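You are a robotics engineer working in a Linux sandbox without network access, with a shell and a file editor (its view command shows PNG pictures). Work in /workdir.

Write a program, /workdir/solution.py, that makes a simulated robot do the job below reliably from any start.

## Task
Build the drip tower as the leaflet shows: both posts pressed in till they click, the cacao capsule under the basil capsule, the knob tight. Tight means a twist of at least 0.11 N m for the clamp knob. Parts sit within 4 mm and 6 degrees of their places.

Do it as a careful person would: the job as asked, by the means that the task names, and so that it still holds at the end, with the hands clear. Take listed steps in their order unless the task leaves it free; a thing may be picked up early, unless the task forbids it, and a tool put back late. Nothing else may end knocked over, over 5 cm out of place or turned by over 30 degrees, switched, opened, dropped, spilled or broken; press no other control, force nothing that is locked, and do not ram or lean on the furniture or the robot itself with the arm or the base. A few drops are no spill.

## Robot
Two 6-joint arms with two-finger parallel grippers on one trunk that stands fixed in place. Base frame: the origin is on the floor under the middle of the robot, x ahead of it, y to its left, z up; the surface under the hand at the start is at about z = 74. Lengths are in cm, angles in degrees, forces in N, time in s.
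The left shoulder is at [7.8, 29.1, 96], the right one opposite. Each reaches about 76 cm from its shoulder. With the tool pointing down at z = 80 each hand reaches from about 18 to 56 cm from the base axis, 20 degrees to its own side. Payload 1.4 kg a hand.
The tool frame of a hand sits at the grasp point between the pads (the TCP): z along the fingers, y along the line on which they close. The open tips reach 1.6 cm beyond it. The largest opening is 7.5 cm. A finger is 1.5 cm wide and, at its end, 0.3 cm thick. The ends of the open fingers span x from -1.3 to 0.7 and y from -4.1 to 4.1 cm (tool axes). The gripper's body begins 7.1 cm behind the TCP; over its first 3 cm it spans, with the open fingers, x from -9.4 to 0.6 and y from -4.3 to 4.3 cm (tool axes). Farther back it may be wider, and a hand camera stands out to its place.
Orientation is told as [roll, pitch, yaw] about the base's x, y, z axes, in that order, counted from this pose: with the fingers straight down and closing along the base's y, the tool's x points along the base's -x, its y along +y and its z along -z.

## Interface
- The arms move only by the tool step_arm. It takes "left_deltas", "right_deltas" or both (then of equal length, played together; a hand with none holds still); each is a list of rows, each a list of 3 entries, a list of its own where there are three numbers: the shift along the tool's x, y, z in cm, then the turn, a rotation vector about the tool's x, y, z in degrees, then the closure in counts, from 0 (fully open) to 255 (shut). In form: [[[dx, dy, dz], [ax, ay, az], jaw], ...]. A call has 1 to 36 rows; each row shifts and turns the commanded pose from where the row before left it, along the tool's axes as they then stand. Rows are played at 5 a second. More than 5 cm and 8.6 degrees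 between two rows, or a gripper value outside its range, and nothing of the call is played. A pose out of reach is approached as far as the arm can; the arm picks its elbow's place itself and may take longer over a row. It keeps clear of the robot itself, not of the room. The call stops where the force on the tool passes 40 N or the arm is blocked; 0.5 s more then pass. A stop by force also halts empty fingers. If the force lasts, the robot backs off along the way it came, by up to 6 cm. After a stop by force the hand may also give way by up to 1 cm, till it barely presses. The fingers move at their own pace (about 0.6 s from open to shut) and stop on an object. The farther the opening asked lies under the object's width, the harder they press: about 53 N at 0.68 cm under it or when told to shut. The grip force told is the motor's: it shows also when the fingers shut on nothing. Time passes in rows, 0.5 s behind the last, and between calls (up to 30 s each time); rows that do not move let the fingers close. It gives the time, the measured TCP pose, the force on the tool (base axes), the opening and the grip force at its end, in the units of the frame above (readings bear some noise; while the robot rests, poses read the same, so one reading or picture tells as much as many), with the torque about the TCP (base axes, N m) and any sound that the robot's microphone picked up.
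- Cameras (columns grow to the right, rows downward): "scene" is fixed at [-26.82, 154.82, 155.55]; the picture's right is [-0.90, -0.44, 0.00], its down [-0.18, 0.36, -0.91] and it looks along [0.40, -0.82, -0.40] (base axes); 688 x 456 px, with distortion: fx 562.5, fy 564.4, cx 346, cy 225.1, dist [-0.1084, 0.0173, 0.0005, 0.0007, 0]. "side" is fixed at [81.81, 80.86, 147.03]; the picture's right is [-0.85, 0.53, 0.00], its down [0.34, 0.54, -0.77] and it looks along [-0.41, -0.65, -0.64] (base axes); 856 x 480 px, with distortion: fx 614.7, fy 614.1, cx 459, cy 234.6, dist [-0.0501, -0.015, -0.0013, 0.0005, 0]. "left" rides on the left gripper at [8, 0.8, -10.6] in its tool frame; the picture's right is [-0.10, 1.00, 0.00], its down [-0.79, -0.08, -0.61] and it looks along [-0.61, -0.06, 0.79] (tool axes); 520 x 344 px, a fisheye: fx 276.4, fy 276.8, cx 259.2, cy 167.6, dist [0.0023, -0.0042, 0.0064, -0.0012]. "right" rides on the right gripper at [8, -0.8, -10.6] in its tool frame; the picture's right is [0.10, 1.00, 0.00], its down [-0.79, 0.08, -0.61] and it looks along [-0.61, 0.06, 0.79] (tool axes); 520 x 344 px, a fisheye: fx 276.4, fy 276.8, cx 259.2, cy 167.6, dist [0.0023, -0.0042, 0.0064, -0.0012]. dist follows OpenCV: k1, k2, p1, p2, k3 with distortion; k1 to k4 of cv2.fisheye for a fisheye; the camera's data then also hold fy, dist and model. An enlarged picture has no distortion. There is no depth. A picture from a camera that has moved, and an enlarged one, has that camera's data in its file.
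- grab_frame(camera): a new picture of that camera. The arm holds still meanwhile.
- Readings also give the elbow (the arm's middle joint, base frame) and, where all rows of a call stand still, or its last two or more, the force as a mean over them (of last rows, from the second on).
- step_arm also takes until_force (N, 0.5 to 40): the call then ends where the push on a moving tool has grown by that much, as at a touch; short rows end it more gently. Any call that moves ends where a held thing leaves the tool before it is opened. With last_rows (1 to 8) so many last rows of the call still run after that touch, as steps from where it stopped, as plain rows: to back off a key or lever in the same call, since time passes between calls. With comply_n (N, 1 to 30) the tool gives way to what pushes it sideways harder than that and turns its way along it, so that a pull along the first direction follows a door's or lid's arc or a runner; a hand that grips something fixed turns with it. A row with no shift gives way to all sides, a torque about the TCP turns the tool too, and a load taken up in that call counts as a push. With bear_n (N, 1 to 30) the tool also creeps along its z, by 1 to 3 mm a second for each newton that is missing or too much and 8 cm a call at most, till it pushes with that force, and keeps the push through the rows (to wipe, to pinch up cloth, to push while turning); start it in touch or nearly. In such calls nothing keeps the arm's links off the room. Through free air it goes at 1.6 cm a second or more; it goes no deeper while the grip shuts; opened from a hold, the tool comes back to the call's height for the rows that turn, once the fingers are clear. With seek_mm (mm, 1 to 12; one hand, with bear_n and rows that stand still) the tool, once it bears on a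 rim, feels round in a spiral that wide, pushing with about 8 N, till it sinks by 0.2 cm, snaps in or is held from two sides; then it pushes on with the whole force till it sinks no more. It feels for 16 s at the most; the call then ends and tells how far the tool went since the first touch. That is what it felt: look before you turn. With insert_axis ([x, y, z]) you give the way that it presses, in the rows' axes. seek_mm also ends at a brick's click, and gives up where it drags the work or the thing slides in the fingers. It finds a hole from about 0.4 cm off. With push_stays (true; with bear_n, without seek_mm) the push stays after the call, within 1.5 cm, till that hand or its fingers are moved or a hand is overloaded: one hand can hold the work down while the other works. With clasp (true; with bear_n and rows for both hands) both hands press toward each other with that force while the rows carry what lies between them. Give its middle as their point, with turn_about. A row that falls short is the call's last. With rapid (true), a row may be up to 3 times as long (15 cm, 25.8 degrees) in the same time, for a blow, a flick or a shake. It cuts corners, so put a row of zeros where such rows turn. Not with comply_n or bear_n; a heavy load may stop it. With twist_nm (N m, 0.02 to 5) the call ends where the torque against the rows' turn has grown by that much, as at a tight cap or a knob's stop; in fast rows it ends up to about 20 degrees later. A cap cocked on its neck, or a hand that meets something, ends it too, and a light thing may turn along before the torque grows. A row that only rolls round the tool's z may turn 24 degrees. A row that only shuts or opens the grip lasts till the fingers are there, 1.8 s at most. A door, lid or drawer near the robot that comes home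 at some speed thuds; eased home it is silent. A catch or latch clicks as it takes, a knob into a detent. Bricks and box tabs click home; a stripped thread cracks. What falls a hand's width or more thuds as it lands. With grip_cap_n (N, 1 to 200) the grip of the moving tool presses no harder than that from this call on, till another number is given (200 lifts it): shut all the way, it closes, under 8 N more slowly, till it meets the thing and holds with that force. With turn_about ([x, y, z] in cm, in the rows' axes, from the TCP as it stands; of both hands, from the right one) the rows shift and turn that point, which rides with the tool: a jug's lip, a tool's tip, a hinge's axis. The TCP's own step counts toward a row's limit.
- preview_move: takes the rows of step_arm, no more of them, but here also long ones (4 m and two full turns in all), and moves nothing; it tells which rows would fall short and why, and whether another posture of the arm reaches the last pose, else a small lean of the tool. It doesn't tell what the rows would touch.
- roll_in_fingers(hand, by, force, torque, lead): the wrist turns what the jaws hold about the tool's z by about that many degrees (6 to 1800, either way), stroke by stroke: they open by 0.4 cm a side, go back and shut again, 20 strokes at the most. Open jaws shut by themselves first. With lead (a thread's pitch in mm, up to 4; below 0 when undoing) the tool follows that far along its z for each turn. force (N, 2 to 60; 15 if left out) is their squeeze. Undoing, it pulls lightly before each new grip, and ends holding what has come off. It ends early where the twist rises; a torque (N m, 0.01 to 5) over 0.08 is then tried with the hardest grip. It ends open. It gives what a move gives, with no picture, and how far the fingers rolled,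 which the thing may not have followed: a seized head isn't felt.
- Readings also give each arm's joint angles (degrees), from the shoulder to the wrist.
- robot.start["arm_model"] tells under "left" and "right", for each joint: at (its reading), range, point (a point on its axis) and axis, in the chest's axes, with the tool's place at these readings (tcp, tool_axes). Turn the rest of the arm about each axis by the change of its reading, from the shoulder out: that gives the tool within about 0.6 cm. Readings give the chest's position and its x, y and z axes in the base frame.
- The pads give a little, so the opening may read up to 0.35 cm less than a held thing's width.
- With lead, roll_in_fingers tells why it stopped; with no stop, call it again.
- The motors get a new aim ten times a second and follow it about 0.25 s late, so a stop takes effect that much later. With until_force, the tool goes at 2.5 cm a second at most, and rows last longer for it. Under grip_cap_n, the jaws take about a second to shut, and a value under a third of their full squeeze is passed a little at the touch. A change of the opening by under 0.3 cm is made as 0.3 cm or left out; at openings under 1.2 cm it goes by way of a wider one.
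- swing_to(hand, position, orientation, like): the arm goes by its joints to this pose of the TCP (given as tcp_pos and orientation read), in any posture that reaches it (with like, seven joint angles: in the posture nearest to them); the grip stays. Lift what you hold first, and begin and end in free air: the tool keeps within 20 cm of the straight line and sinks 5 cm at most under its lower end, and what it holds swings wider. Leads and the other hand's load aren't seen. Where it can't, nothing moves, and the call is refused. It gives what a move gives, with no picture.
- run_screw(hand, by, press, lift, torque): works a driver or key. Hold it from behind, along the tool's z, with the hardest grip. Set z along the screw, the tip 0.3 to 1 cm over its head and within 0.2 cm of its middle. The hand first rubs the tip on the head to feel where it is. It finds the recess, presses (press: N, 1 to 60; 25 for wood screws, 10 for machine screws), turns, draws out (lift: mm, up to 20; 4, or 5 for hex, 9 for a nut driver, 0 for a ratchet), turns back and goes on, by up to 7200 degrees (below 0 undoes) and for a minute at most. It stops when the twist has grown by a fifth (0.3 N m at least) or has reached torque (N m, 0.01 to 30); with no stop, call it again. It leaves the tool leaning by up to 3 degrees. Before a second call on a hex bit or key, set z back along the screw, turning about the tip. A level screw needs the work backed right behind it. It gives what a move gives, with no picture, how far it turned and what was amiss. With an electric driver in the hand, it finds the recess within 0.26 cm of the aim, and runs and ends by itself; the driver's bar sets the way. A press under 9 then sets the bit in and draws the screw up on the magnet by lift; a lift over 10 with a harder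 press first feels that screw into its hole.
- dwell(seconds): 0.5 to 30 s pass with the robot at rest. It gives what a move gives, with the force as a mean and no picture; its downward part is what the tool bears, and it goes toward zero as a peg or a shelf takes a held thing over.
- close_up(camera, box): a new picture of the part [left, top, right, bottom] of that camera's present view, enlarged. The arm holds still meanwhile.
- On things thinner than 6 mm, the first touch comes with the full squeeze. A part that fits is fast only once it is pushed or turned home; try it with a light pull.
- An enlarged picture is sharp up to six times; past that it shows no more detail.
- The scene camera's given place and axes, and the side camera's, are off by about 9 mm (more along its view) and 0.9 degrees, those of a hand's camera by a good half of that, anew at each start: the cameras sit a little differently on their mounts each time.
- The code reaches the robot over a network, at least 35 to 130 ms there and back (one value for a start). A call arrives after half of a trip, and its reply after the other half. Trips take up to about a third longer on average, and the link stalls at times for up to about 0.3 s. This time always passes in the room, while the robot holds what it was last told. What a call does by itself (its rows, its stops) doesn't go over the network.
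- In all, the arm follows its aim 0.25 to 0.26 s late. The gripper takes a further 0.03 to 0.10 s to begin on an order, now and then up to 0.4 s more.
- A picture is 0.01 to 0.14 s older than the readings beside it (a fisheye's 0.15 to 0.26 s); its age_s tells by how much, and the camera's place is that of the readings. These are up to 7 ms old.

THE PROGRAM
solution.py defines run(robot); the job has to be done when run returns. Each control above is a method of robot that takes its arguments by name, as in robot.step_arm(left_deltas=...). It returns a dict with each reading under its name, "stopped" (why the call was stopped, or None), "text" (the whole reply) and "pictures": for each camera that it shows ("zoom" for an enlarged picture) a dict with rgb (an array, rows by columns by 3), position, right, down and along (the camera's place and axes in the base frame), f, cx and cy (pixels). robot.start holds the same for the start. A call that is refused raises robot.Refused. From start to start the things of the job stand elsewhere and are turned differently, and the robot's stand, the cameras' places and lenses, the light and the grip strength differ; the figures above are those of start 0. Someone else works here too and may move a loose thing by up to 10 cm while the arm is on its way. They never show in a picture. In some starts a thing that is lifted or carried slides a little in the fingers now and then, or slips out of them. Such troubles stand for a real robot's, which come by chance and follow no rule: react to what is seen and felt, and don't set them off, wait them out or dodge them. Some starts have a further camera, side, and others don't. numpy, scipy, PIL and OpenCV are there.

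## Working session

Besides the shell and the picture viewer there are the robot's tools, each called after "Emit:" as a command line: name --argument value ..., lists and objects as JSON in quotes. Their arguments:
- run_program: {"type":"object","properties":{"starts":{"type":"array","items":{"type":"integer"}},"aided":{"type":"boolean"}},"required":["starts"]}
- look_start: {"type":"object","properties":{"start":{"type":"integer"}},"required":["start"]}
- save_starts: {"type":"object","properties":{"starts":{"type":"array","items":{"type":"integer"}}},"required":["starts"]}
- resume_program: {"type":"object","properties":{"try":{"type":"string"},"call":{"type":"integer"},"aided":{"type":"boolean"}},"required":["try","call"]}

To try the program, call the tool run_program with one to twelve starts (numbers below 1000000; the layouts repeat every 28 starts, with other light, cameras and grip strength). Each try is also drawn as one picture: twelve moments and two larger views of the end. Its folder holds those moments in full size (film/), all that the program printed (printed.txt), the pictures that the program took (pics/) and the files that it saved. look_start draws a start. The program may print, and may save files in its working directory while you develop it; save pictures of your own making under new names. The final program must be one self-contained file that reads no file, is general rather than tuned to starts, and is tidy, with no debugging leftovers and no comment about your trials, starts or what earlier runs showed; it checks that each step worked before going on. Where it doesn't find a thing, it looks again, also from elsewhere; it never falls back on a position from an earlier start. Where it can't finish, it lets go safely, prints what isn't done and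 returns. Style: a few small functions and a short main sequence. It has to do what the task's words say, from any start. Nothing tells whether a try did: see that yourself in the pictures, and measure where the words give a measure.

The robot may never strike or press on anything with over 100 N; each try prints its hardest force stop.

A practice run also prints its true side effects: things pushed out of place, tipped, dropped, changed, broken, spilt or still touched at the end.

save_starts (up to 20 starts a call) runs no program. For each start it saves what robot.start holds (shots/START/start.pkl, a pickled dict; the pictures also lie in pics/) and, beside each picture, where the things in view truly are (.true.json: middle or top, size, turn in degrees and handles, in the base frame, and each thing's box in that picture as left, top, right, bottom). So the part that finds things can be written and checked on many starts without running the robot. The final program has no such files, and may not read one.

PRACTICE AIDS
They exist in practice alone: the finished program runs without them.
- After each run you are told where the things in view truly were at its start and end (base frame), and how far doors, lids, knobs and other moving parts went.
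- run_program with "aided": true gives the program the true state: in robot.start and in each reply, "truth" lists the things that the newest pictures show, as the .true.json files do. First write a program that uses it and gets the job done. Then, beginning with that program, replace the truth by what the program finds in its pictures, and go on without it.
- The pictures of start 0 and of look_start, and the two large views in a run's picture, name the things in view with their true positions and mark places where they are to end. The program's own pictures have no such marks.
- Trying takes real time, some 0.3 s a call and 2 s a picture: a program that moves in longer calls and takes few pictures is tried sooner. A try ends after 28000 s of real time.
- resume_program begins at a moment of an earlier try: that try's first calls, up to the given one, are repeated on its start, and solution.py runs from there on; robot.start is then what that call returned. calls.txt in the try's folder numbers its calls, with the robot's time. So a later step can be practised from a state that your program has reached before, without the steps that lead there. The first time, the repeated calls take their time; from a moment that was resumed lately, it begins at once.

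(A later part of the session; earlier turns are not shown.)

Emit:
run_program --starts '[160,161,162,163,164,165,166,167,171,186]'

```text
start 160: the program ran to its end; ended at 1900 s after 1084 calls; force stops 0; side effects: none; picture: runs/042_start160/film.png
truly, at the start (base frame, cm): tower base middle [37.1, 27.8, 75.5], turned -173.0 degrees; small flask middle [41.7, 9.5, 77.2], turned 165.0 degrees; drip funnel middle [62.4, 35.5, 79.1], turned -99.0 degrees; small ring arm middle [30.9, -1.0, 74.8], turned -90.0 degrees; large ring arm middle [44.6, -5.3, 74.8], turned -99.0 degrees; infusion glass middle [65.6, 27.0, 77.4], turned -72.0 degrees; stem filter middle [38.1, 46.5, 77.6], turned 146.0 degrees; cacao capsule middle [67.5, 16.2, 75.1], turned 121.0 degrees; basil capsule middle [43.5, -19.3, 75.1], turned 24.0 degrees; drip spreader middle [25.3, 39.9, 74.8], turned 151.0 degrees; rum reservoir middle [57.0, 67.1, 77.3], turned 33.0 degrees; reservoir lid middle [46.8, 55.2, 74.8], turned 158.0 degrees; valve needle middle [54.7, -16.8, 78.5], turned -89.0 degrees; long post middle [54.4, -3.7, 84.0], turned -89.0 degrees; short post middle [54.5, -10.2, 83.0], turned -89.0 degrees; clamp knob middle [62.8, -11.5, 75.3], turned 91.0 degrees
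truly, at the end (base frame, cm): tower base middle [38.2, -0.7, 75.5], turned -172.0 degrees; small flask middle [34.8, -1.3, 79.6], turned 156.0 degrees; drip funnel middle [34.9, -1.3, 83.5], turned -157.0 degrees; small ring arm middle [38.0, -0.7, 89.3], turned -173.0 degrees; large ring arm middle [37.9, -0.7, 99.3], turned -173.0 degrees; infusion glass middle [34.9, -1.1, 89.5], turned -125.0 degrees; stem filter middle [34.8, -1.1, 91.0], turned 60.0 degrees; cacao capsule middle [34.8, -1.1, 88.9], turned 83.0 degrees; basil capsule middle [34.8, -1.1, 91.0], turned 46.0 degrees; drip spreader middle [34.9, -1.1, 93.1], turned 12.0 degrees; rum reservoir middle [34.9, -1.2, 100.0], turned -85.0 degrees; reservoir lid middle [34.8, -1.2, 103.9], turned 83.0 degrees; valve needle middle [34.8, -1.2, 102.3], turned -52.0 degrees; long post middle [43.2, 0.0, 82.5], turned -83.0 degrees; short post middle [43.2, 0.0, 94.7], turned -83.0 degrees; clamp knob middle [43.2, 0.0, 101.4], turned 91.0 degrees
large ring arm: stopped in row 4 (right hand): the held thing left the tool; the commanded pose is now the measured one

start 161: the program ran to its end; ended at 1881 s after 1124 calls; force stops 0; side effects: none; picture: runs/042_start161/film.png
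truly, at the start (base frame, cm): tower base middle [58.0, 2.7, 75.5], turned -54.0 degrees; small flask middle [32.6, 27.5, 77.2], turned -53.0 degrees; drip funnel middle [56.7, 20.9, 79.1], turned -91.0 degrees; small ring arm middle [41.7, -23.2, 74.8], turned 6.0 degrees; large ring arm middle [36.2, 3.1, 74.8], turned -137.0 degrees; infusion glass middle [66.8, 41.8, 77.4], turned -176.0 degrees; stem filter middle [45.2, 19.0, 77.6], turned -141.0 degrees; cacao capsule middle [49.2, -34.9, 75.1], turned -73.0 degrees; basil capsule middle [30.9, -35.7, 75.1], turned 27.0 degrees; drip spreader middle [45.3, 37.4, 74.8], turned 53.0 degrees; rum reservoir middle [65.4, 20.8, 77.7], turned -128.0 degrees; reservoir lid middle [45.9, 51.0, 74.8], turned 50.0 degrees; valve needle middle [65.6, -28.9, 78.5], turned -88.0 degrees; long post middle [65.1, -15.8, 84.0], turned -88.0 degrees; short post middle [65.3, -22.3, 83.0], turned -88.0 degrees; clamp knob middle [37.4, -43.9, 75.3], turned 74.0 degrees
truly, at the end (base frame, cm): tower base middle [40.0, -2.8, 75.5], turned -168.0 degrees; small flask middle [36.5, -3.4, 79.6], turned -102.0 degrees; drip funnel middle [36.4, -3.4, 83.5], turned -123.0 degrees; small ring arm middle [39.8, -2.9, 89.3], turned -168.0 degrees; large ring arm middle [39.7, -2.9, 99.3], turned -169.0 degrees; infusion glass middle [36.7, -3.6, 89.5], turned 119.0 degrees; stem filter middle [36.7, -3.6, 91.0], turned -176.0 degrees; cacao capsule middle [36.6, -3.6, 88.9], turned -18.0 degrees; basil capsule middle [36.6, -3.5, 91.0], turned 112.0 degrees; drip spreader middle [36.7, -3.6, 93.1], turned -10.0 degrees; rum reservoir middle [36.7, -3.4, 100.0], turned -162.0 degrees; reservoir lid middle [36.6, -3.5, 103.9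], turned -30.0 degrees; valve needle middle [36.6, -3.4, 102.3], turned -47.0 degrees; long post middle [44.9, -1.8, 82.5], turned -79.0 degrees; short post middle [44.9, -1.8, 94.7], turned -78.0 degrees; clamp knob middle [44.9, -1.8, 101.4], turned 121.0 degrees
cacao capsule: the cacao capsule is not where it was

start 162: the program ran to its end; ended at 1732 s after 1065 calls; force stops 0; side effects: none; picture: runs/042_start162/film.png
truly, at the start (base frame, cm): tower base middle [54.2, 6.2, 75.5], turned 139.0 degrees; small flask middle [40.9, 25.8, 77.2], turned 7.0 degrees; drip funnel middle [57.2, 22.7, 79.1], turned -90.0 degrees; small ring arm middle [30.8, 13.3, 74.8], turned -84.0 degrees; large ring arm middle [70.5, -27.2, 74.8], turned 53.0 degrees; infusion glass middle [28.2, 29.2, 77.4], turned 38.0 degrees; stem filter middle [44.4, 36.8, 77.6], turned -11.0 degrees; cacao capsule middle [47.6, -12.4, 75.1], turned 179.0 degrees; basil capsule middle [46.2, -38.7, 75.1], turned 15.0 degrees; drip spreader middle [32.4, 39.6, 74.8], turned 18.0 degrees; rum reservoir middle [34.5, 48.3, 77.7], turned -100.0 degrees; reservoir lid middle [46.7, 45.8, 74.8], turned -94.0 degrees; valve needle middle [58.2, -22.6, 78.5], turned -90.0 degrees; long post middle [58.2, -9.5, 84.0], turned -90.0 degrees; short post middle [58.2, -16.0, 83.0], turned -90.0 degrees; clamp knob middle [27.2, -1.6, 75.3], turned -20.0 degrees
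truly, at the end (base frame, cm): tower base middle [42.3, -1.5, 75.5], turned -172.0 degrees; small flask middle [38.7, -1.9, 79.6], turned -30.0 degrees; drip funnel middle [38.8, -1.8, 83.5], turned -127.0 degrees; small ring arm middle [42.1, -1.5, 89.3], turned -172.0 degrees; large ring arm middle [41.9, -1.6, 99.3], turned -173.0 degrees; infusion glass middle [38.9, -2.0, 89.5], turned -30.0 degrees; stem filter middle [38.8, -1.9, 91.0], turned -68.0 degrees; cacao capsule middle [38.9, -1.9, 88.9], turned -147.0 degrees; basil capsule middle [38.7, -1.9, 91.0], turned 66.0 degrees; drip spreader middle [38.9, -2.0, 93.1], turned -75.0 degrees; rum reservoir middle [38.9, -1.9, 100.0], turned 176.0 degrees; reservoir lid middle [38.9, -2.0, 103.9], turned -164.0 degrees; valve needle middle [38.9, -1.9, 102.3], turned -51.0 degrees; long post middle [47.2, -0.9, 82.5], turned -82.0 degrees; short post middle [47.2, -0.9, 94.7], turned -82.0 degrees; clamp knob middle [47.2, -0.9, 101.4], turned -61.0 degrees

start 163: the program ran to its end; ended at 1262 s after 848 calls; force stops 0; side effects: none; picture: runs/042_start163/film.png
truly, at the start (base frame, cm): tower base middle [52.9, -2.0, 75.5], turned -92.0 degrees; small flask middle [38.8, 11.8, 77.2], turned 156.0 degrees; drip funnel middle [64.5, 20.1, 79.1], turned -73.0 degrees; small ring arm middle [41.0, -18.5, 74.8], turned -12.0 degrees; large ring arm middle [68.0, -4.3, 74.8], turned 66.0 degrees; infusion glass middle [36.6, 39.0, 77.4], turned -150.0 degrees; stem filter middle [42.1, -7.9, 77.6], turned 162.0 degrees; cacao capsule middle [53.2, -33.6, 75.1], turned 95.0 degrees; basil capsule middle [53.3, -43.5, 75.1], turned -10.0 degrees; drip spreader middle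 [44.8, 24.4, 74.8], turned 82.0 degrees; rum reservoir middle [50.3, 44.8, 77.7], turned 163.0 degrees; reservoir lid middle [48.3, 37.3, 74.8], turned 152.0 degrees; valve needle middle [67.5, -32.1, 78.5], turned -109.0 degrees; long post middle [71.8, -19.7, 84.0], turned -109.0 degrees; short post middle [69.6, -25.9, 83.0], turned -109.0 degrees; clamp knob middle [41.7, -32.2, 75.3], turned 129.0 degrees
truly, at the end (base frame, cm): tower base middle [38.1, -3.5, 75.5], turned -170.0 degrees; small flask middle [34.8, -4.2, 79.6], turned 142.0 degrees; drip funnel middle [34.8, -4.3, 83.5], turned -108.0 degrees; small ring arm middle [37.9, -3.5, 89.3], turned -170.0 degrees; large ring arm middle [38.5, 18.5, 74.8], turned 149.0 degrees; infusion glass middle [34.6, -4.2, 89.5], turned 144.0 degrees; stem filter middle [34.6, -4.2, 91.0], turned 161.0 degrees; cacao capsule middle [34.6, -4.2, 88.9], turned 136.0 degrees; basil capsule middle [34.5, -4.2, 91.0], turned 47.0 degrees; drip spreader middle [34.6, -4.2, 93.1], turned 26.0 degrees; rum reservoir middle [50.3, 44.8, 77.7], turned 163.0 degrees; reservoir lid middle [48.3, 37.3, 74.8], turned 152.0 degrees; valve needle middle [67.3, -32.1, 78.5], turned -107.0 degrees; long post middle [43.0, -2.6, 82.5], turned -80.0 degrees; short post middle [43.0, -2.6, 94.7], turned -80.0 degrees; clamp knob middle [41.7, -32.2, 75.3], turned 129.0 degrees
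small flask: the stem filter is not where it was
large ring arm: there is no free way for the right arm
large ring arm: there is no free way for the right arm
large ring arm: there is no free way for the right arm
large ring arm: there is no free way for the right arm
large ring arm: there is no free way for the right arm
large ring arm: there is no free way for the right arm
large ring arm: there is no free way for the right arm
large ring arm: there is no free way for the right arm
large ring arm: there is no free way for the right arm
Giving up, as the large ring arm could not be built in. Not done: large ring arm, clamp knob, rum reservoir, reservoir lid, valve needle

start 164: the program ran to its end; ended at 1474 s after 899 calls; force stops 0; side effects: none; picture: runs/042_start164/film.png
truly, at the start (base frame, cm): tower base middle [51.1, 11.5, 75.5], turned 92.0 degrees; small flask middle [28.4, 18.1, 77.2], turned -41.0 degrees; drip funnel middle [51.0, 33.8, 79.1], turned -96.0 degrees; small ring arm middle [32.9, -31.5, 74.8], turned -144.0 degrees; large ring arm middle [33.3, 3.2, 74.8], turned -68.0 degrees; infusion glass middle [58.9, 35.2, 77.4], turned -88.0 degrees; stem filter middle [34.3, 27.8, 77.6], turned -143.0 degrees; cacao capsule middle [60.8, -10.4, 75.1], turned -124.0 degrees; basil capsule middle [61.4, -20.5, 75.1], turned -35.0 degrees; drip spreader middle [30.0, 41.7, 74.8], turned 41.0 degrees; rum reservoir middle [45.8, 59.1, 77.7], turned 68.0 degrees; reservoir lid middle [72.3, 38.1, 74.8], turned -88.0 degrees; valve needle middle [53.2, -17.6, 78.5], turned -90.0 degrees; long post middle [53.2, -4.5, 84.0], turned -90.0 degrees; short post middle [53.2, -11.0, 83.0], turned -90.0 degrees; clamp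 knob middle [23.7, -11.4, 75.3], turned 14.0 degrees
truly, at the end (base frame, cm): tower base middle [36.4, -1.0, 75.5], turned 175.0 degrees; small flask middle [33.0, -0.6, 79.6], turned -62.0 degrees; drip funnel middle [33.0, -0.6, 83.5], turned -155.0 degrees; small ring arm middle [36.2, -1.0, 89.3], turned 174.0 degrees; large ring arm middle [36.1, -1.0, 99.2], turned 175.0 degrees; infusion glass middle [33.0, -0.6, 89.5], turned -154.0 degrees; stem filter middle [33.0, -0.6, 91.0], turned 178.0 degrees; cacao capsule middle [32.9, -0.6, 88.9], turned -100.0 degrees; basil capsule middle [32.9, -0.5, 91.0], turned 5.0 degrees; drip spreader middle [33.0, -0.6, 93.1], turned -55.0 degrees; rum reservoir middle [45.8, 59.1, 77.7], turned 68.0 degrees; reservoir lid middle [72.3, 38.1, 74.8], turned -88.0 degrees; valve needle middle [53.2, -17.6, 78.5], turned -90.0 degrees; long post middle [41.4, -1.5, 82.5], turned -96.0 degrees; short post middle [41.4, -1.5, 94.7], turned -95.0 degrees; clamp knob middle [41.4, -1.5, 102.1], turned -38.0 degrees
stem filter: the stem filter is not where it was
clamp knob: the clamp knob is not where it was
clamp knob: row 1 steps farther than a row can; nothing moved
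clamp knob: row 1 steps farther than a row can; nothing moved
clamp knob: row 1 steps farther than a row can; nothing moved
clamp knob: row 1 steps farther than a row can; nothing moved
clamp knob: row 1 steps farther than a row can; nothing moved
clamp knob: row 1 steps farther than a row can; nothing moved
clamp knob: row 1 steps farther than a row can; nothing moved
clamp knob: row 1 steps farther than a row can; nothing moved
Giving up, as the clamp knob could not be built in. Not done: clamp knob, rum reservoir, reservoir lid, valve needle

start 165: the program ran to its end; ended at 1828 s after 1081 calls; force stops 0; side effects: none; picture: runs/042_start165/film.png
truly, at the start (base frame, cm): tower base middle [47.3, 2.5, 75.5], turned -92.0 degrees; small flask middle [32.6, 24.4, 77.2], turned 161.0 degrees; drip funnel middle [59.5, 25.7, 79.1], turned -86.0 degrees; small ring arm middle [33.1, -1.4, 74.8], turned -61.0 degrees; large ring arm middle [39.9, -23.1, 74.8], turned -52.0 degrees; infusion glass middle [47.5, 28.3, 77.4], turned 134.0 degrees; stem filter middle [36.2, 13.2, 77.6], turned -174.0 degrees; cacao capsule middle [67.3, -2.0, 75.1], turned 21.0 degrees; basil capsule middle [60.9, -41.9, 75.1], turned 3.0 degrees; drip spreader middle [39.3, 48.1, 74.8], turned -61.0 degrees; rum reservoir middle [49.2, 51.9, 77.7], turned -150.0 degrees; reservoir lid middle [61.2, 7.5, 74.8], turned 71.0 degrees; valve needle middle [54.7, -26.0, 78.5], turned -126.0 degrees; long post middle [62.4, -15.4, 84.0], turned -126.0 degrees; short post middle [58.6, -20.6, 83.0], turned -126.0 degrees; clamp knob middle [34.2, -35.7, 75.3], turned 58.0 degrees
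truly, at the end (base frame, cm): tower base middle [38.9, -2.3, 75.5], turned -169.0 degrees; small flask middle [35.6, -3.0, 79.6], turned 126.0 degrees; drip funnel middle [35.7, -3.0, 83.5], turned -124.0 degrees; small ring arm middle [38.7, -2.3, 89.3], turned -169.0 degrees; large ring arm middle [38.6, -2.3, 99.3], turned -169.0 degrees; infusion glass middle [35.5, -3.0, 89.5], turned 86.0 degrees; stem filter middle [35.4, -3.0, 91.0], turned -179.0 degrees; cacao capsule middle [35.5, -3.0, 88.9], turned 26.0 degrees; basil capsule middle [35.5, -3.0, 91.0], turned 59.0 degrees; drip spreader middle [35.5, -3.0, 93.1], turned -140.0 degrees; rum reservoir middle [35.5, -2.9, 100.0], turned 131.0 degrees; reservoir lid middle [35.6, -3.0, 103.9], turned 36.0 degrees; valve needle middle [35.6, -3.0, 102.3], turned -78.0 degrees; long post middle [43.8, -1.3, 82.5], turned -79.0 degrees; short post middle [43.8, -1.3, 94.7], turned -79.0 degrees; clamp knob middle [43.8, -1.3, 101.4], turned 123.0 degrees

start 166: the program ran to its end; ended at 1929 s after 1119 calls; force stops 0; side effects: none; picture: runs/042_start166/film.png
truly, at the start (base frame, cm): tower base middle [58.3, 1.8, 75.5], turned 166.0 degrees; small flask middle [30.4, 24.8, 77.2], turned -40.0 degrees; drip funnel middle [56.1, 20.5, 79.1], turned -90.0 degrees; small ring arm middle [34.8, -0.5, 74.8], turned -81.0 degrees; large ring arm middle [48.3, -19.8, 74.8], turned -83.0 degrees; infusion glass middle [37.5, 46.8, 77.4], turned -4.0 degrees; stem filter middle [28.2, 35.1, 77.6], turned 86.0 degrees; cacao capsule middle [39.0, -16.6, 75.1], turned 139.0 degrees; basil capsule middle [54.2, -43.9, 75.1], turned -59.0 degrees; drip spreader middle [45.2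, 19.5, 74.8], turned 126.0 degrees; rum reservoir middle [67.6, 18.7, 77.7], turned 17.0 degrees; reservoir lid middle [73.5, 37.0, 74.8], turned -68.0 degrees; valve needle middle [60.7, -24.2, 78.5], turned -93.0 degrees; long post middle [61.4, -11.1, 84.0], turned -93.0 degrees; short post middle [61.1, -17.6, 83.0], turned -93.0 degrees; clamp knob middle [34.3, -33.8, 75.3], turned 79.0 degrees
truly, at the end (base frame, cm): tower base middle [40.7, -3.5, 75.5], turned -177.0 degrees; small flask middle [37.4, -3.7, 79.6], turned -67.0 degrees; drip funnel middle [37.4, -3.7, 83.5], turned -117.0 degrees; small ring arm middle [40.5, -3.5, 89.3], turned -178.0 degrees; large ring arm middle [40.4, -3.4, 99.3], turned -178.0 degrees; infusion glass middle [37.3, -3.6, 89.5], turned -91.0 degrees; stem filter middle [37.3, -3.6, 91.0], turned -12.0 degrees; cacao capsule middle [37.4, -3.6, 88.9], turned 160.0 degrees; basil capsule middle [37.3, -3.5, 91.0], turned -11.0 degrees; drip spreader middle [37.3, -3.6, 93.1], turned 99.0 degrees; rum reservoir middle [37.3, -3.5, 100.0], turned -11.0 degrees; reservoir lid middle [37.4, -3.4, 103.9], turned -88.0 degrees; valve needle middle [37.4, -3.5, 102.3], turned -57.0 degrees; long post middle [45.7, -3.3, 82.5], turned -88.0 degrees; short post middle [45.7, -3.3, 94.7], turned -88.0 degrees; clamp knob middle [45.7, -3.3, 101.4], turned 137.0 degrees

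start 167: the program ran to its end; ended at 1640 s after 1011 calls; force stops 0; side effects: none; picture: runs/042_start167/film.png
truly, at the start (base frame, cm): tower base middle [38.5, -2.5, 75.5], turned 152.0 degrees; small flask middle [34.2, 14.1, 77.2], turned -145.0 degrees; drip funnel middle [56.9, 18.1, 79.1], turned -85.0 degrees; small ring arm middle [31.9, -24.5, 74.8], turned 65.0 degrees; large ring arm middle [57.4, -3.7, 74.8], turned 91.0 degrees; infusion glass middle [62.2, 42.7, 77.4], turned -59.0 degrees; stem filter middle [44.5, 14.3, 77.6], turned -91.0 degrees; cacao capsule middle [49.3, -49.4, 75.1], turned -72.0 degrees; basil capsule middle [68.0, -29.6, 75.1], turned -135.0 degrees; drip spreader middle [38.4, 46.3, 74.8], turned -91.0 degrees; rum reservoir middle [42.0, 33.0, 77.7], turned 57.0 degrees; reservoir lid middle [27.8, 28.9, 74.8], turned 131.0 degrees; valve needle middle [49.0, -33.3, 78.5], turned -78.0 degrees; long post middle [46.2, -20.5, 84.0], turned -78.0 degrees; short post middle [47.6, -26.8, 83.0], turned -78.0 degrees; clamp knob middle [46.4, -40.6, 75.3], turned 140.0 degrees
truly, at the end (base frame, cm): tower base middle [38.4, -4.9, 75.5], turned 175.0 degrees; small flask middle [35.1, -4.6, 79.6], turned -169.0 degrees; drip funnel middle [35.1, -4.7, 83.5], turned -125.0 degrees; small ring arm middle [38.2, -4.9, 89.3], turned 175.0 degrees; large ring arm middle [38.1, -4.8, 99.3], turned 175.0 degrees; infusion glass middle [35.0, -4.6, 89.5], turned -120.0 degrees; stem filter middle [35.0, -4.7, 91.0], turned -123.0 degrees; cacao capsule middle [35.0, -4.7, 88.9], turned 16.0 degrees; basil capsule middle [35.1, -4.6, 91.0], turned -82.0 degrees; drip spreader middle [35.1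, -4.6, 93.1], turned -156.0 degrees; rum reservoir middle [35.0, -4.5, 100.0], turned 5.0 degrees; reservoir lid middle [35.1, -4.6, 103.9], turned 95.0 degrees; valve needle middle [35.1, -4.6, 102.3], turned -34.0 degrees; long post middle [43.4, -5.3, 82.5], turned -95.0 degrees; short post middle [43.4, -5.3, 94.7], turned -95.0 degrees; clamp knob middle [43.4, -5.3, 101.4], turned 156.0 degrees
stem filter: the stem filter is not where it was

start 171: the program ran to its end; ended at 1680 s after 1006 calls; force stops 0; side effects: none; picture: runs/042_start171/film.png
truly, at the start (base frame, cm): tower base middle [43.7, 1.6, 75.5], turned -82.0 degrees; small flask middle [24.2, 20.0, 77.2], turned 64.0 degrees; drip funnel middle [45.3, 17.6, 79.1], turned -89.0 degrees; small ring arm middle [32.5, -45.8, 74.8], turned -97.0 degrees; large ring arm middle [56.8, -11.7, 74.8], turned 91.0 degrees; infusion glass middle [55.8, 33.5, 77.4], turned 1.0 degrees; stem filter middle [60.7, 47.6, 77.6], turned 109.0 degrees; cacao capsule middle [25.6, -11.2, 75.1], turned 74.0 degrees; basil capsule middle [24.9, -20.5, 75.1], turned -169.0 degrees; drip spreader middle [25.0, -2.1, 74.8], turned -58.0 degrees; rum reservoir middle [33.6, 39.9, 77.7], turned -46.0 degrees; reservoir lid middle [57.0, 18.7, 74.8], turned -157.0 degrees; valve needle middle [47.7, -31.4, 78.5], turned -90.0 degrees; long post middle [47.8, -18.2, 84.0], turned -90.0 degrees; short post middle [47.8, -24.7, 83.0], turned -90.0 degrees; clamp knob middle [29.6, -28.8, 75.3], turned 176.0 degrees
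truly, at the end (base frame, cm): tower base middle [39.6, -2.3, 75.5], turned -169.0 degrees; small flask middle [36.3, -3.0, 79.6], turned 30.0 degrees; drip funnel middle [36.3, -3.0, 83.5], turned -124.0 degrees; small ring arm middle [39.4, -2.3, 89.3], turned -170.0 degrees; large ring arm middle [39.3, -2.3, 99.3], turned -170.0 degrees; infusion glass middle [36.2, -2.8, 89.5], turned -48.0 degrees; stem filter middle [36.2, -2.8, 91.0], turned 46.0 degrees; cacao capsule middle [36.1, -2.8, 88.9], turned 100.0 degrees; basil capsule middle [36.1, -2.8, 91.0], turned -129.0 degrees; drip spreader middle [36.2, -2.8, 93.1], turned -107.0 degrees; rum reservoir middle [36.3, -2.8, 100.0], turned -141.0 degrees; reservoir lid middle [36.3, -2.8, 103.9], turned 115.0 degrees; valve needle middle [36.4, -2.8, 102.3], turned -48.0 degrees; long post middle [44.5, -1.3, 82.5], turned -79.0 degrees; short post middle [44.5, -1.3, 94.7], turned -79.0 degrees; clamp knob middle [44.5, -1.3, 101.4], turned -162.0 degrees

start 186: the program ran to its end; ended at 1625 s after 975 calls; force stops 0; side effects: none; picture: runs/042_start186/film.png
truly, at the start (base frame, cm): tower base middle [53.1, 0.2, 75.5], turned -105.0 degrees; small flask middle [53.7, 23.5, 77.2], turned 6.0 degrees; drip funnel middle [67.2, 19.5, 79.1], turned -87.0 degrees; small ring arm middle [31.9, -28.6, 74.8], turned -69.0 degrees; large ring arm middle [45.3, -25.0, 74.8], turned -76.0 degrees; infusion glass middle [68.2, 5.8, 77.4], turned -73.0 degrees; stem filter middle [29.7, 9.4, 77.6], turned 139.0 degrees; cacao capsule middle [32.4, -2.6, 75.1], turned 153.0 degrees; basil capsule middle [33.3, -42.4, 75.1], turned -157.0 degrees; drip spreader middle [33.3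, 38.6, 74.8], turned 93.0 degrees; rum reservoir middle [57.9, 38.9, 77.7], turned -118.0 degrees; reservoir lid middle [52.0, 43.1, 74.8], turned 13.0 degrees; valve needle middle [56.3, -31.7, 78.5], turned -117.0 degrees; long post middle [62.1, -20.0, 84.0], turned -117.0 degrees; short post middle [59.2, -25.8, 83.0], turned -117.0 degrees; clamp knob middle [34.8, -14.2, 75.3], turned -100.0 degrees
truly, at the end (base frame, cm): tower base middle [39.4, -2.3, 75.5], turned -173.0 degrees; small flask middle [36.1, -2.7, 79.6], turned -46.0 degrees; drip funnel middle [36.2, -2.7, 83.5], turned -127.0 degrees; small ring arm middle [39.2, -2.3, 89.3], turned -173.0 degrees; large ring arm middle [39.1, -2.3, 99.3], turned -173.0 degrees; infusion glass middle [36.0, -2.8, 89.5], turned -111.0 degrees; stem filter middle [36.1, -2.9, 91.0], turned 114.0 degrees; cacao capsule middle [36.0, -2.8, 88.9], turned 146.0 degrees; basil capsule middle [36.0, -2.9, 91.0], turned -90.0 degrees; drip spreader middle [36.0, -2.8, 93.1], turned 25.0 degrees; rum reservoir middle [36.0, -2.7, 100.0], turned 174.0 degrees; reservoir lid middle [36.0, -2.8, 103.9], turned -55.0 degrees; valve needle middle [36.0, -2.8, 102.3], turned -67.0 degrees; long post middle [44.4, -1.6, 82.5], turned -83.0 degrees; short post middle [44.4, -1.6, 94.7], turned -83.0 degrees; clamp knob middle [44.4, -1.7, 101.4], turned -129.0 degrees
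```

```bash
cd /workdir; cat src/g_arm.py; tail -25 runs/042_start163/calls.txt | cut -c1-260; echo; tail -40 runs/042_start164/calls.txt | cut -c1-260
```

```text
# ---------------------------------------------------------------- moving an arm

TRAVEL = np.array([.8, .8, .6, .45, .35, .22])        # cm of the hand's travel per degree of each joint
STIFFNESS = np.array([157, 157, 157, 23, 17.5, 17.5])  # N cm per degree
SLACK = np.array([.5, .9, .9, 1, 1, 1])               # degrees that surely overcome a joint's friction
ROW_UNITS = np.repeat([1, 1 / DEG], 3)
FULL_OPENING = 7.5


class Stopped(Trouble):
    """The robot has ended a move early."""


def extent(moves):
    """The size of twists in cm, with two degrees counting as one cm."""
    return np.maximum(norm(moves[..., :3], axis=-1), norm(moves[..., 3:], axis=-1) / DEG / 2)


def eased(length):
    """Fractions of a move that starts and ends gently and has steps of at most 1 / length."""
    u = np.linspace(0, 1, 1 + int(np.ceil(1.3 * length + 1e-6)))[1:]
    return u - .3 * np.sin(2 * np.pi * u) / (2 * np.pi)


class Arm(ArmModel):
    def __init__(self, robot, scene, name):
        super().__init__(scene.belief, 1 if name == 'left' else -1)
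        self.robot, self.scene, self.name, self.opening = robot, scene, name, FULL_OPENING
        self.random = np.random.default_rng(0)
        scene.arms.append(self)
        self.read(robot.start)
        self.lens = as_picture(robot.start['pictures'][name])
        self.start_afresh()

    def start_afresh(self):
        """At the start and after a stop, the commanded pose is the measured one."""
        self.command, self.sent, self.bias = self.q, links(self.side, self.q)[6], np.zeros(6)

    @property
    def other(self):
        return next(arm for arm in self.scene.arms if arm is not self)

    @property
    def held(self):
        return next((thing for thing in self.scene.known() if thing.holder is self), None)

    @property
    def home(self):
        return shift(30, 47 * self.side, 102) @ pointing(30 * self.side, 20)

    def read(self, reply):
        R = Rotation.from_euler('xyz', reply[self.name + '_orientation'], degrees=True).as_matrix()
        self.read_pose(pose(R, reply[self.name + '_tcp_pos']) @ pointing(0, 0))
        self.width, self.squeeze = reply[self.name + '_gripper_width'], reply[self.name + '_finger_force']

    def read_pose(self, T):
        q = solve_joints(self.side, inv(shoulder(self.side)) @ T)
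        if np.isfinite(q).all():
            self.set_joints(q)

    def row_to(self, q):
        """The robot rounds rows to hundredths; each row makes up for what those before it have lost."""
        row = (between(self.sent, links(self.side, q)[6]) * ROW_UNITS).round(2)
        self.command, self.sent = q, self.sent @ twist(row / ROW_UNITS)
        return [row[:3].tolist(), row[3:].tolist(), round(255 * (1 - self.opening / FULL_OPENING))]

    def play(self, path, **options):
        """Sends the joint readings of path as rows."""
        for first in range(0, len(path), 36):
            before = self.command, self.sent
            try:
                reply = self.robot.step_arm(**{self.name + '_deltas': [*map(self.row_to, path[first:first + 36])]}, **options)
            except self.robot.Refused as refusal:
                self.command, self.sent = before
                raise Trouble(str(refusal)) from refusal
            self.scene.note(reply, at_rest=False)
            if reply['stopped']:
                self.start_afresh()
                raise Stopped(reply['stopped'])

    def by_joints(self, a, b, step):
        """A path from posture a to posture b on which the tool makes about step cm a row."""
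        tools = links(self.side, np.linspace(a, b, 9))[:, 6]
        return a + np.outer(eased(8 * extent(between(tools[:-1], tools[1:])).max() / step), b - a)

    def slide(self, T, step=1.0, load=0):
        """Moves the tool straight to T, about step cm a row; load is added to the joints' aim."""
        start = self.tool_at(self.command)
        move = between(start, self.tool_at(self.reach(T) + self.bias + load))
        self.play(self.reach(np.array([start @ twist(u * move) for u in eased(extent(move) / step)])))

    def reach(self, T):
        q = self.joints_for(T)
        if np.min(joint_room(q)) < 0:
            raise Trouble(f'the {self.name} arm cannot reach that far')
        return q

    def aim(self, T, step=1.0):
        """Slides to T through free air, and learns how far friction and weight hold the joints back on such a way."""
        self.slide(T, step)
        self.bias = self.bias + self.reach(T) - self.q

    def drop_to(self, T, tip):
        """Comes down to T from a little higher till the tip is in place. Each time, the joints run and lag alike."""
        goal = self.reach(T)
        away = self.reach(shift(z=1.2) @ T) - goal
        for gain in (1, .7, .5, .5):
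            far = goal + self.bias + np.where(away < -.05, -1, 1) * np.maximum(np.abs(away), SLACK)
            self.play(np.vstack([self.by_joints(self.command, far, 1), far, self.by_joints(far, goal + self.bias, .4)]))
            self.bias = self.bias + gain * (goal - self.q)
            if norm((apply(self.pose, tip) - apply(T, tip)) * [1, 1, .3]) < .07:
                return

    def wiggle(self, centre, radius, yaw):
        """Circles and twists round the present aim, so that a part that has caught at centre slips in."""
        u = np.linspace(0, 1, 25)[1:]
        swell = np.sin(np.pi * u).clip(0) ** .5
        x, y = radius * swell * [np.cos(5 * np.pi * u), np.sin(5 * np.pi * u)]
        moves = shift(*centre) @ shift(x, y) @ turn(Z, yaw * swell * np.sin(8 * np.pi * u)) @ shift(*-centre)
        self.play(self.command + self.reach(moves @ self.pose) - self.reach(self.pose))

    def load(self, point, force, torque=(0, 0, 0), q=None):
        """How far the joints give, in degrees, when the hand exerts a force (N) at the point and a torque (N cm)."""
        points, axes = joint_lines(self.side, self.frames(self.q if q is None else q))
        return (np.cross(axes, point - points) @ force + axes @ torque) / STIFFNESS

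    def push(self, T, load, step=1.0):
        """Moves toward T with a load. A heavy one is eased at the end, or the robot would take the arm for blocked."""
        goal = self.reach(T) + self.bias
        aim = np.clip(goal + load, LOWER + 1, UPPER - 1)
        lag = extent(between(self.tool_at(self.q), self.tool_at(aim)))
        ease = [aim] * 3 + [*self.by_joints(aim, self.q + (aim - self.q) * 3.5 / lag, step)] if lag > 4 else []
        self.play(np.vstack([self.by_joints(self.command, aim, step), *ease]))

    def relax(self):
        """Takes back all push."""
        self.bias = np.zeros(6)
        with suppress(Stopped):
            self.slide(self.pose)

    def set_opening(self, opening, **options):
        self.opening = opening
        self.play(np.array([self.command] * 2), **options)

    def grip(self, force):
        """Shuts the fingers gently, then presses with this force."""
        for cap in sorted({min(force, 20), force}):
            self.set_opening(0, grip_cap_n=cap)

    def balls(self, q, width):
        frames = self.frames(q)
        return np.concatenate([carry(frames[..., 6, :, :], gripper_balls(width)),
                               carry(frames[..., 2, :, :], FOREARM_BALLS), carry(frames[..., 3, :, :], MOTOR_BALL)], -2)

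    def room(self, q, obstacles):
        """The clearance of the arm and its load at the postures q."""
        widths = {round(self.width, 1)} | (set() if self.held else {self.opening})
        balls = [self.balls(q, width) for width in widths]
        if self.held:
            balls.append(carry(self.tool_at(q) @ self.held.T, as_balls(self.held.shape.skin)))
        return clearance(np.concatenate(balls, -2), obstacles)

    def route(self, goal, margin):
        """Corners of a way to the posture goal that keeps a margin, except close to its ends."""
        obstacles, ends = self.scene.obstacles(self), np.array([self.q, goal])
        moves = [(shift(z=up), back) for up in (3, 8, 15, 24) for back in (0, 5, 13)]
        tools = [lift @ shift(*-back * outward) @ T for T in self.tool_at(ends) for lift, back in moves
                 for outward in [np.r_[(T - self.root.T)[:2, 3] / norm((T - self.root.T)[:2, 3]), 0]]]
        near = self.joints_for(np.array(tools + [self.home]))
        near = near[joint_room(near) > 2]
        mixed = self.random.dirichlet(np.full(len(near), .05), 40) @ near + self.random.normal(0, 9, (40, 6))
        vias = np.vstack([near, mixed[joint_room(mixed) > 2]])
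        nodes = np.vstack([ends, vias[self.room(vias, obstacles) > margin]])
        costs = norm((nodes[:, None] - nodes) * TRAVEL, axis=2) + 3
        tight, checked = self.room(ends, obstacles), set()
        while True:
            total, previous = dijkstra(costs, indices=1, return_predecessors=True)
            if not np.isfinite(total[0]):
                return None
            way = [0]
            while way[-1] != 1:
                way.append(previous[way[-1]])
            for a, b in set(zip(way, way[1:])) - checked:
                q = np.linspace(nodes[a], nodes[b], int(costs[a, b] / 1.2))
                need = np.min(tight - .15 + .08 * margin * norm((q[:, None] - ends) * TRAVEL, axis=2), 1)
                if (self.room(q, obstacles) < np.minimum(need, margin)).any():
                    costs[a, b] = costs[b, a] = np.inf
                    break
                checked.add((a, b))
            else:
                return nodes[way[1:]]

    def travel(self, T):
        """Moves the tool to T round all that is known."""
        goal = self.reach(T)
        for margin in (3, 2, 1.2):
            way = self.route(goal, margin)
            if way is not None:
                self.bias = np.zeros(6)
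                return self.play(np.vstack([self.by_joints(a, b, 3.5) for a, b in zip([self.command, *way], way)]))
        raise Trouble(f'there is no free way for the {self.name} arm')

    def park(self):
        if extent(between(self.pose, self.home)) > 3:
            self.travel(self.home)

    def rest(self, seconds):
        self.scene.note(self.robot.dwell(seconds=seconds), at_rest=True)

    def snap(self, box=None):
        """A view from the hand's camera, of all it sees or enlarged from a box."""
        if not self.scene.at_rest:
            self.rest(.5)
        reply = (self.robot.grab_frame(camera=self.name) if box is None else
                 self.robot.close_up(camera=self.name, box=[int(b) for b in box]))
        data = next(iter(reply['pictures'].values()))
        axes = Rotation.from_matrix(np.c_[data['right'], data['down'], data['along']]).as_matrix()
        self.read_pose(pose(axes, data['position']) @ inv(camera_mount(self.side)))
        return View(self, as_picture(data), self.scene.arms)
824 1232.1 s dwell
825 1233.6 s dwell
826 1234.4 s step_arm
827 1235.3 s step_arm
828 1236.3 s step_arm
829 1238.6 s dwell
830 1240.1 s dwell
831 1240.9 s step_arm
832 1241.8 s step_arm
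833 1242.6 s step_arm
834 1244.8 s dwell
835 1246.3 s dwell
836 1247.1 s step_arm
837 1248.0 s step_arm
838 1249.0 s step_arm
839 1251.2 s dwell
840 1252.8 s dwell
841 1253.5 s step_arm
842 1254.5 s step_arm
843 1255.2 s step_arm
844 1257.5 s dwell
845 1259.0 s dwell
846 1259.9 s step_arm
847 1260.8 s step_arm
848 1261.6 s step_arm

852 1394.1 s step_arm
853 1395.2 s dwell
854 1395.4 s close_up
855 1396.8 s step_arm
856 1398.0 s dwell
857 1398.1 s close_up
858 1403.0 s step_arm
859 1406.0 s step_arm
860 1407.8 s dwell
861 1410.8 s step_arm
862 1412.0 s step_arm
863 1416.7 s step_arm
864 1418.3 s dwell
865 1419.6 s step_arm
866 1420.7 s dwell
867 1420.8 s close_up
868 1422.4 s step_arm
869 1423.5 s dwell
870 1423.7 s close_up
871 1428.5 s step_arm
872 1431.6 s step_arm
873 1433.4 s dwell
874 1436.2 s step_arm
875 1437.5 s step_arm
876 1442.1 s step_arm
877 1443.8 s dwell
878 1445.0 s step_arm
879 1446.2 s dwell
880 1446.3 s close_up
881 1447.8 s step_arm
882 1449.0 s dwell
883 1449.1 s close_up
884 1454.0 s step_arm
885 1456.8 s step_arm
886 1458.6 s dwell
887 1461.4 s step_arm
888 1462.7 s step_arm
889 1467.1 s step_arm
890 1468.7 s dwell
891 1473.6 s step_arm
```

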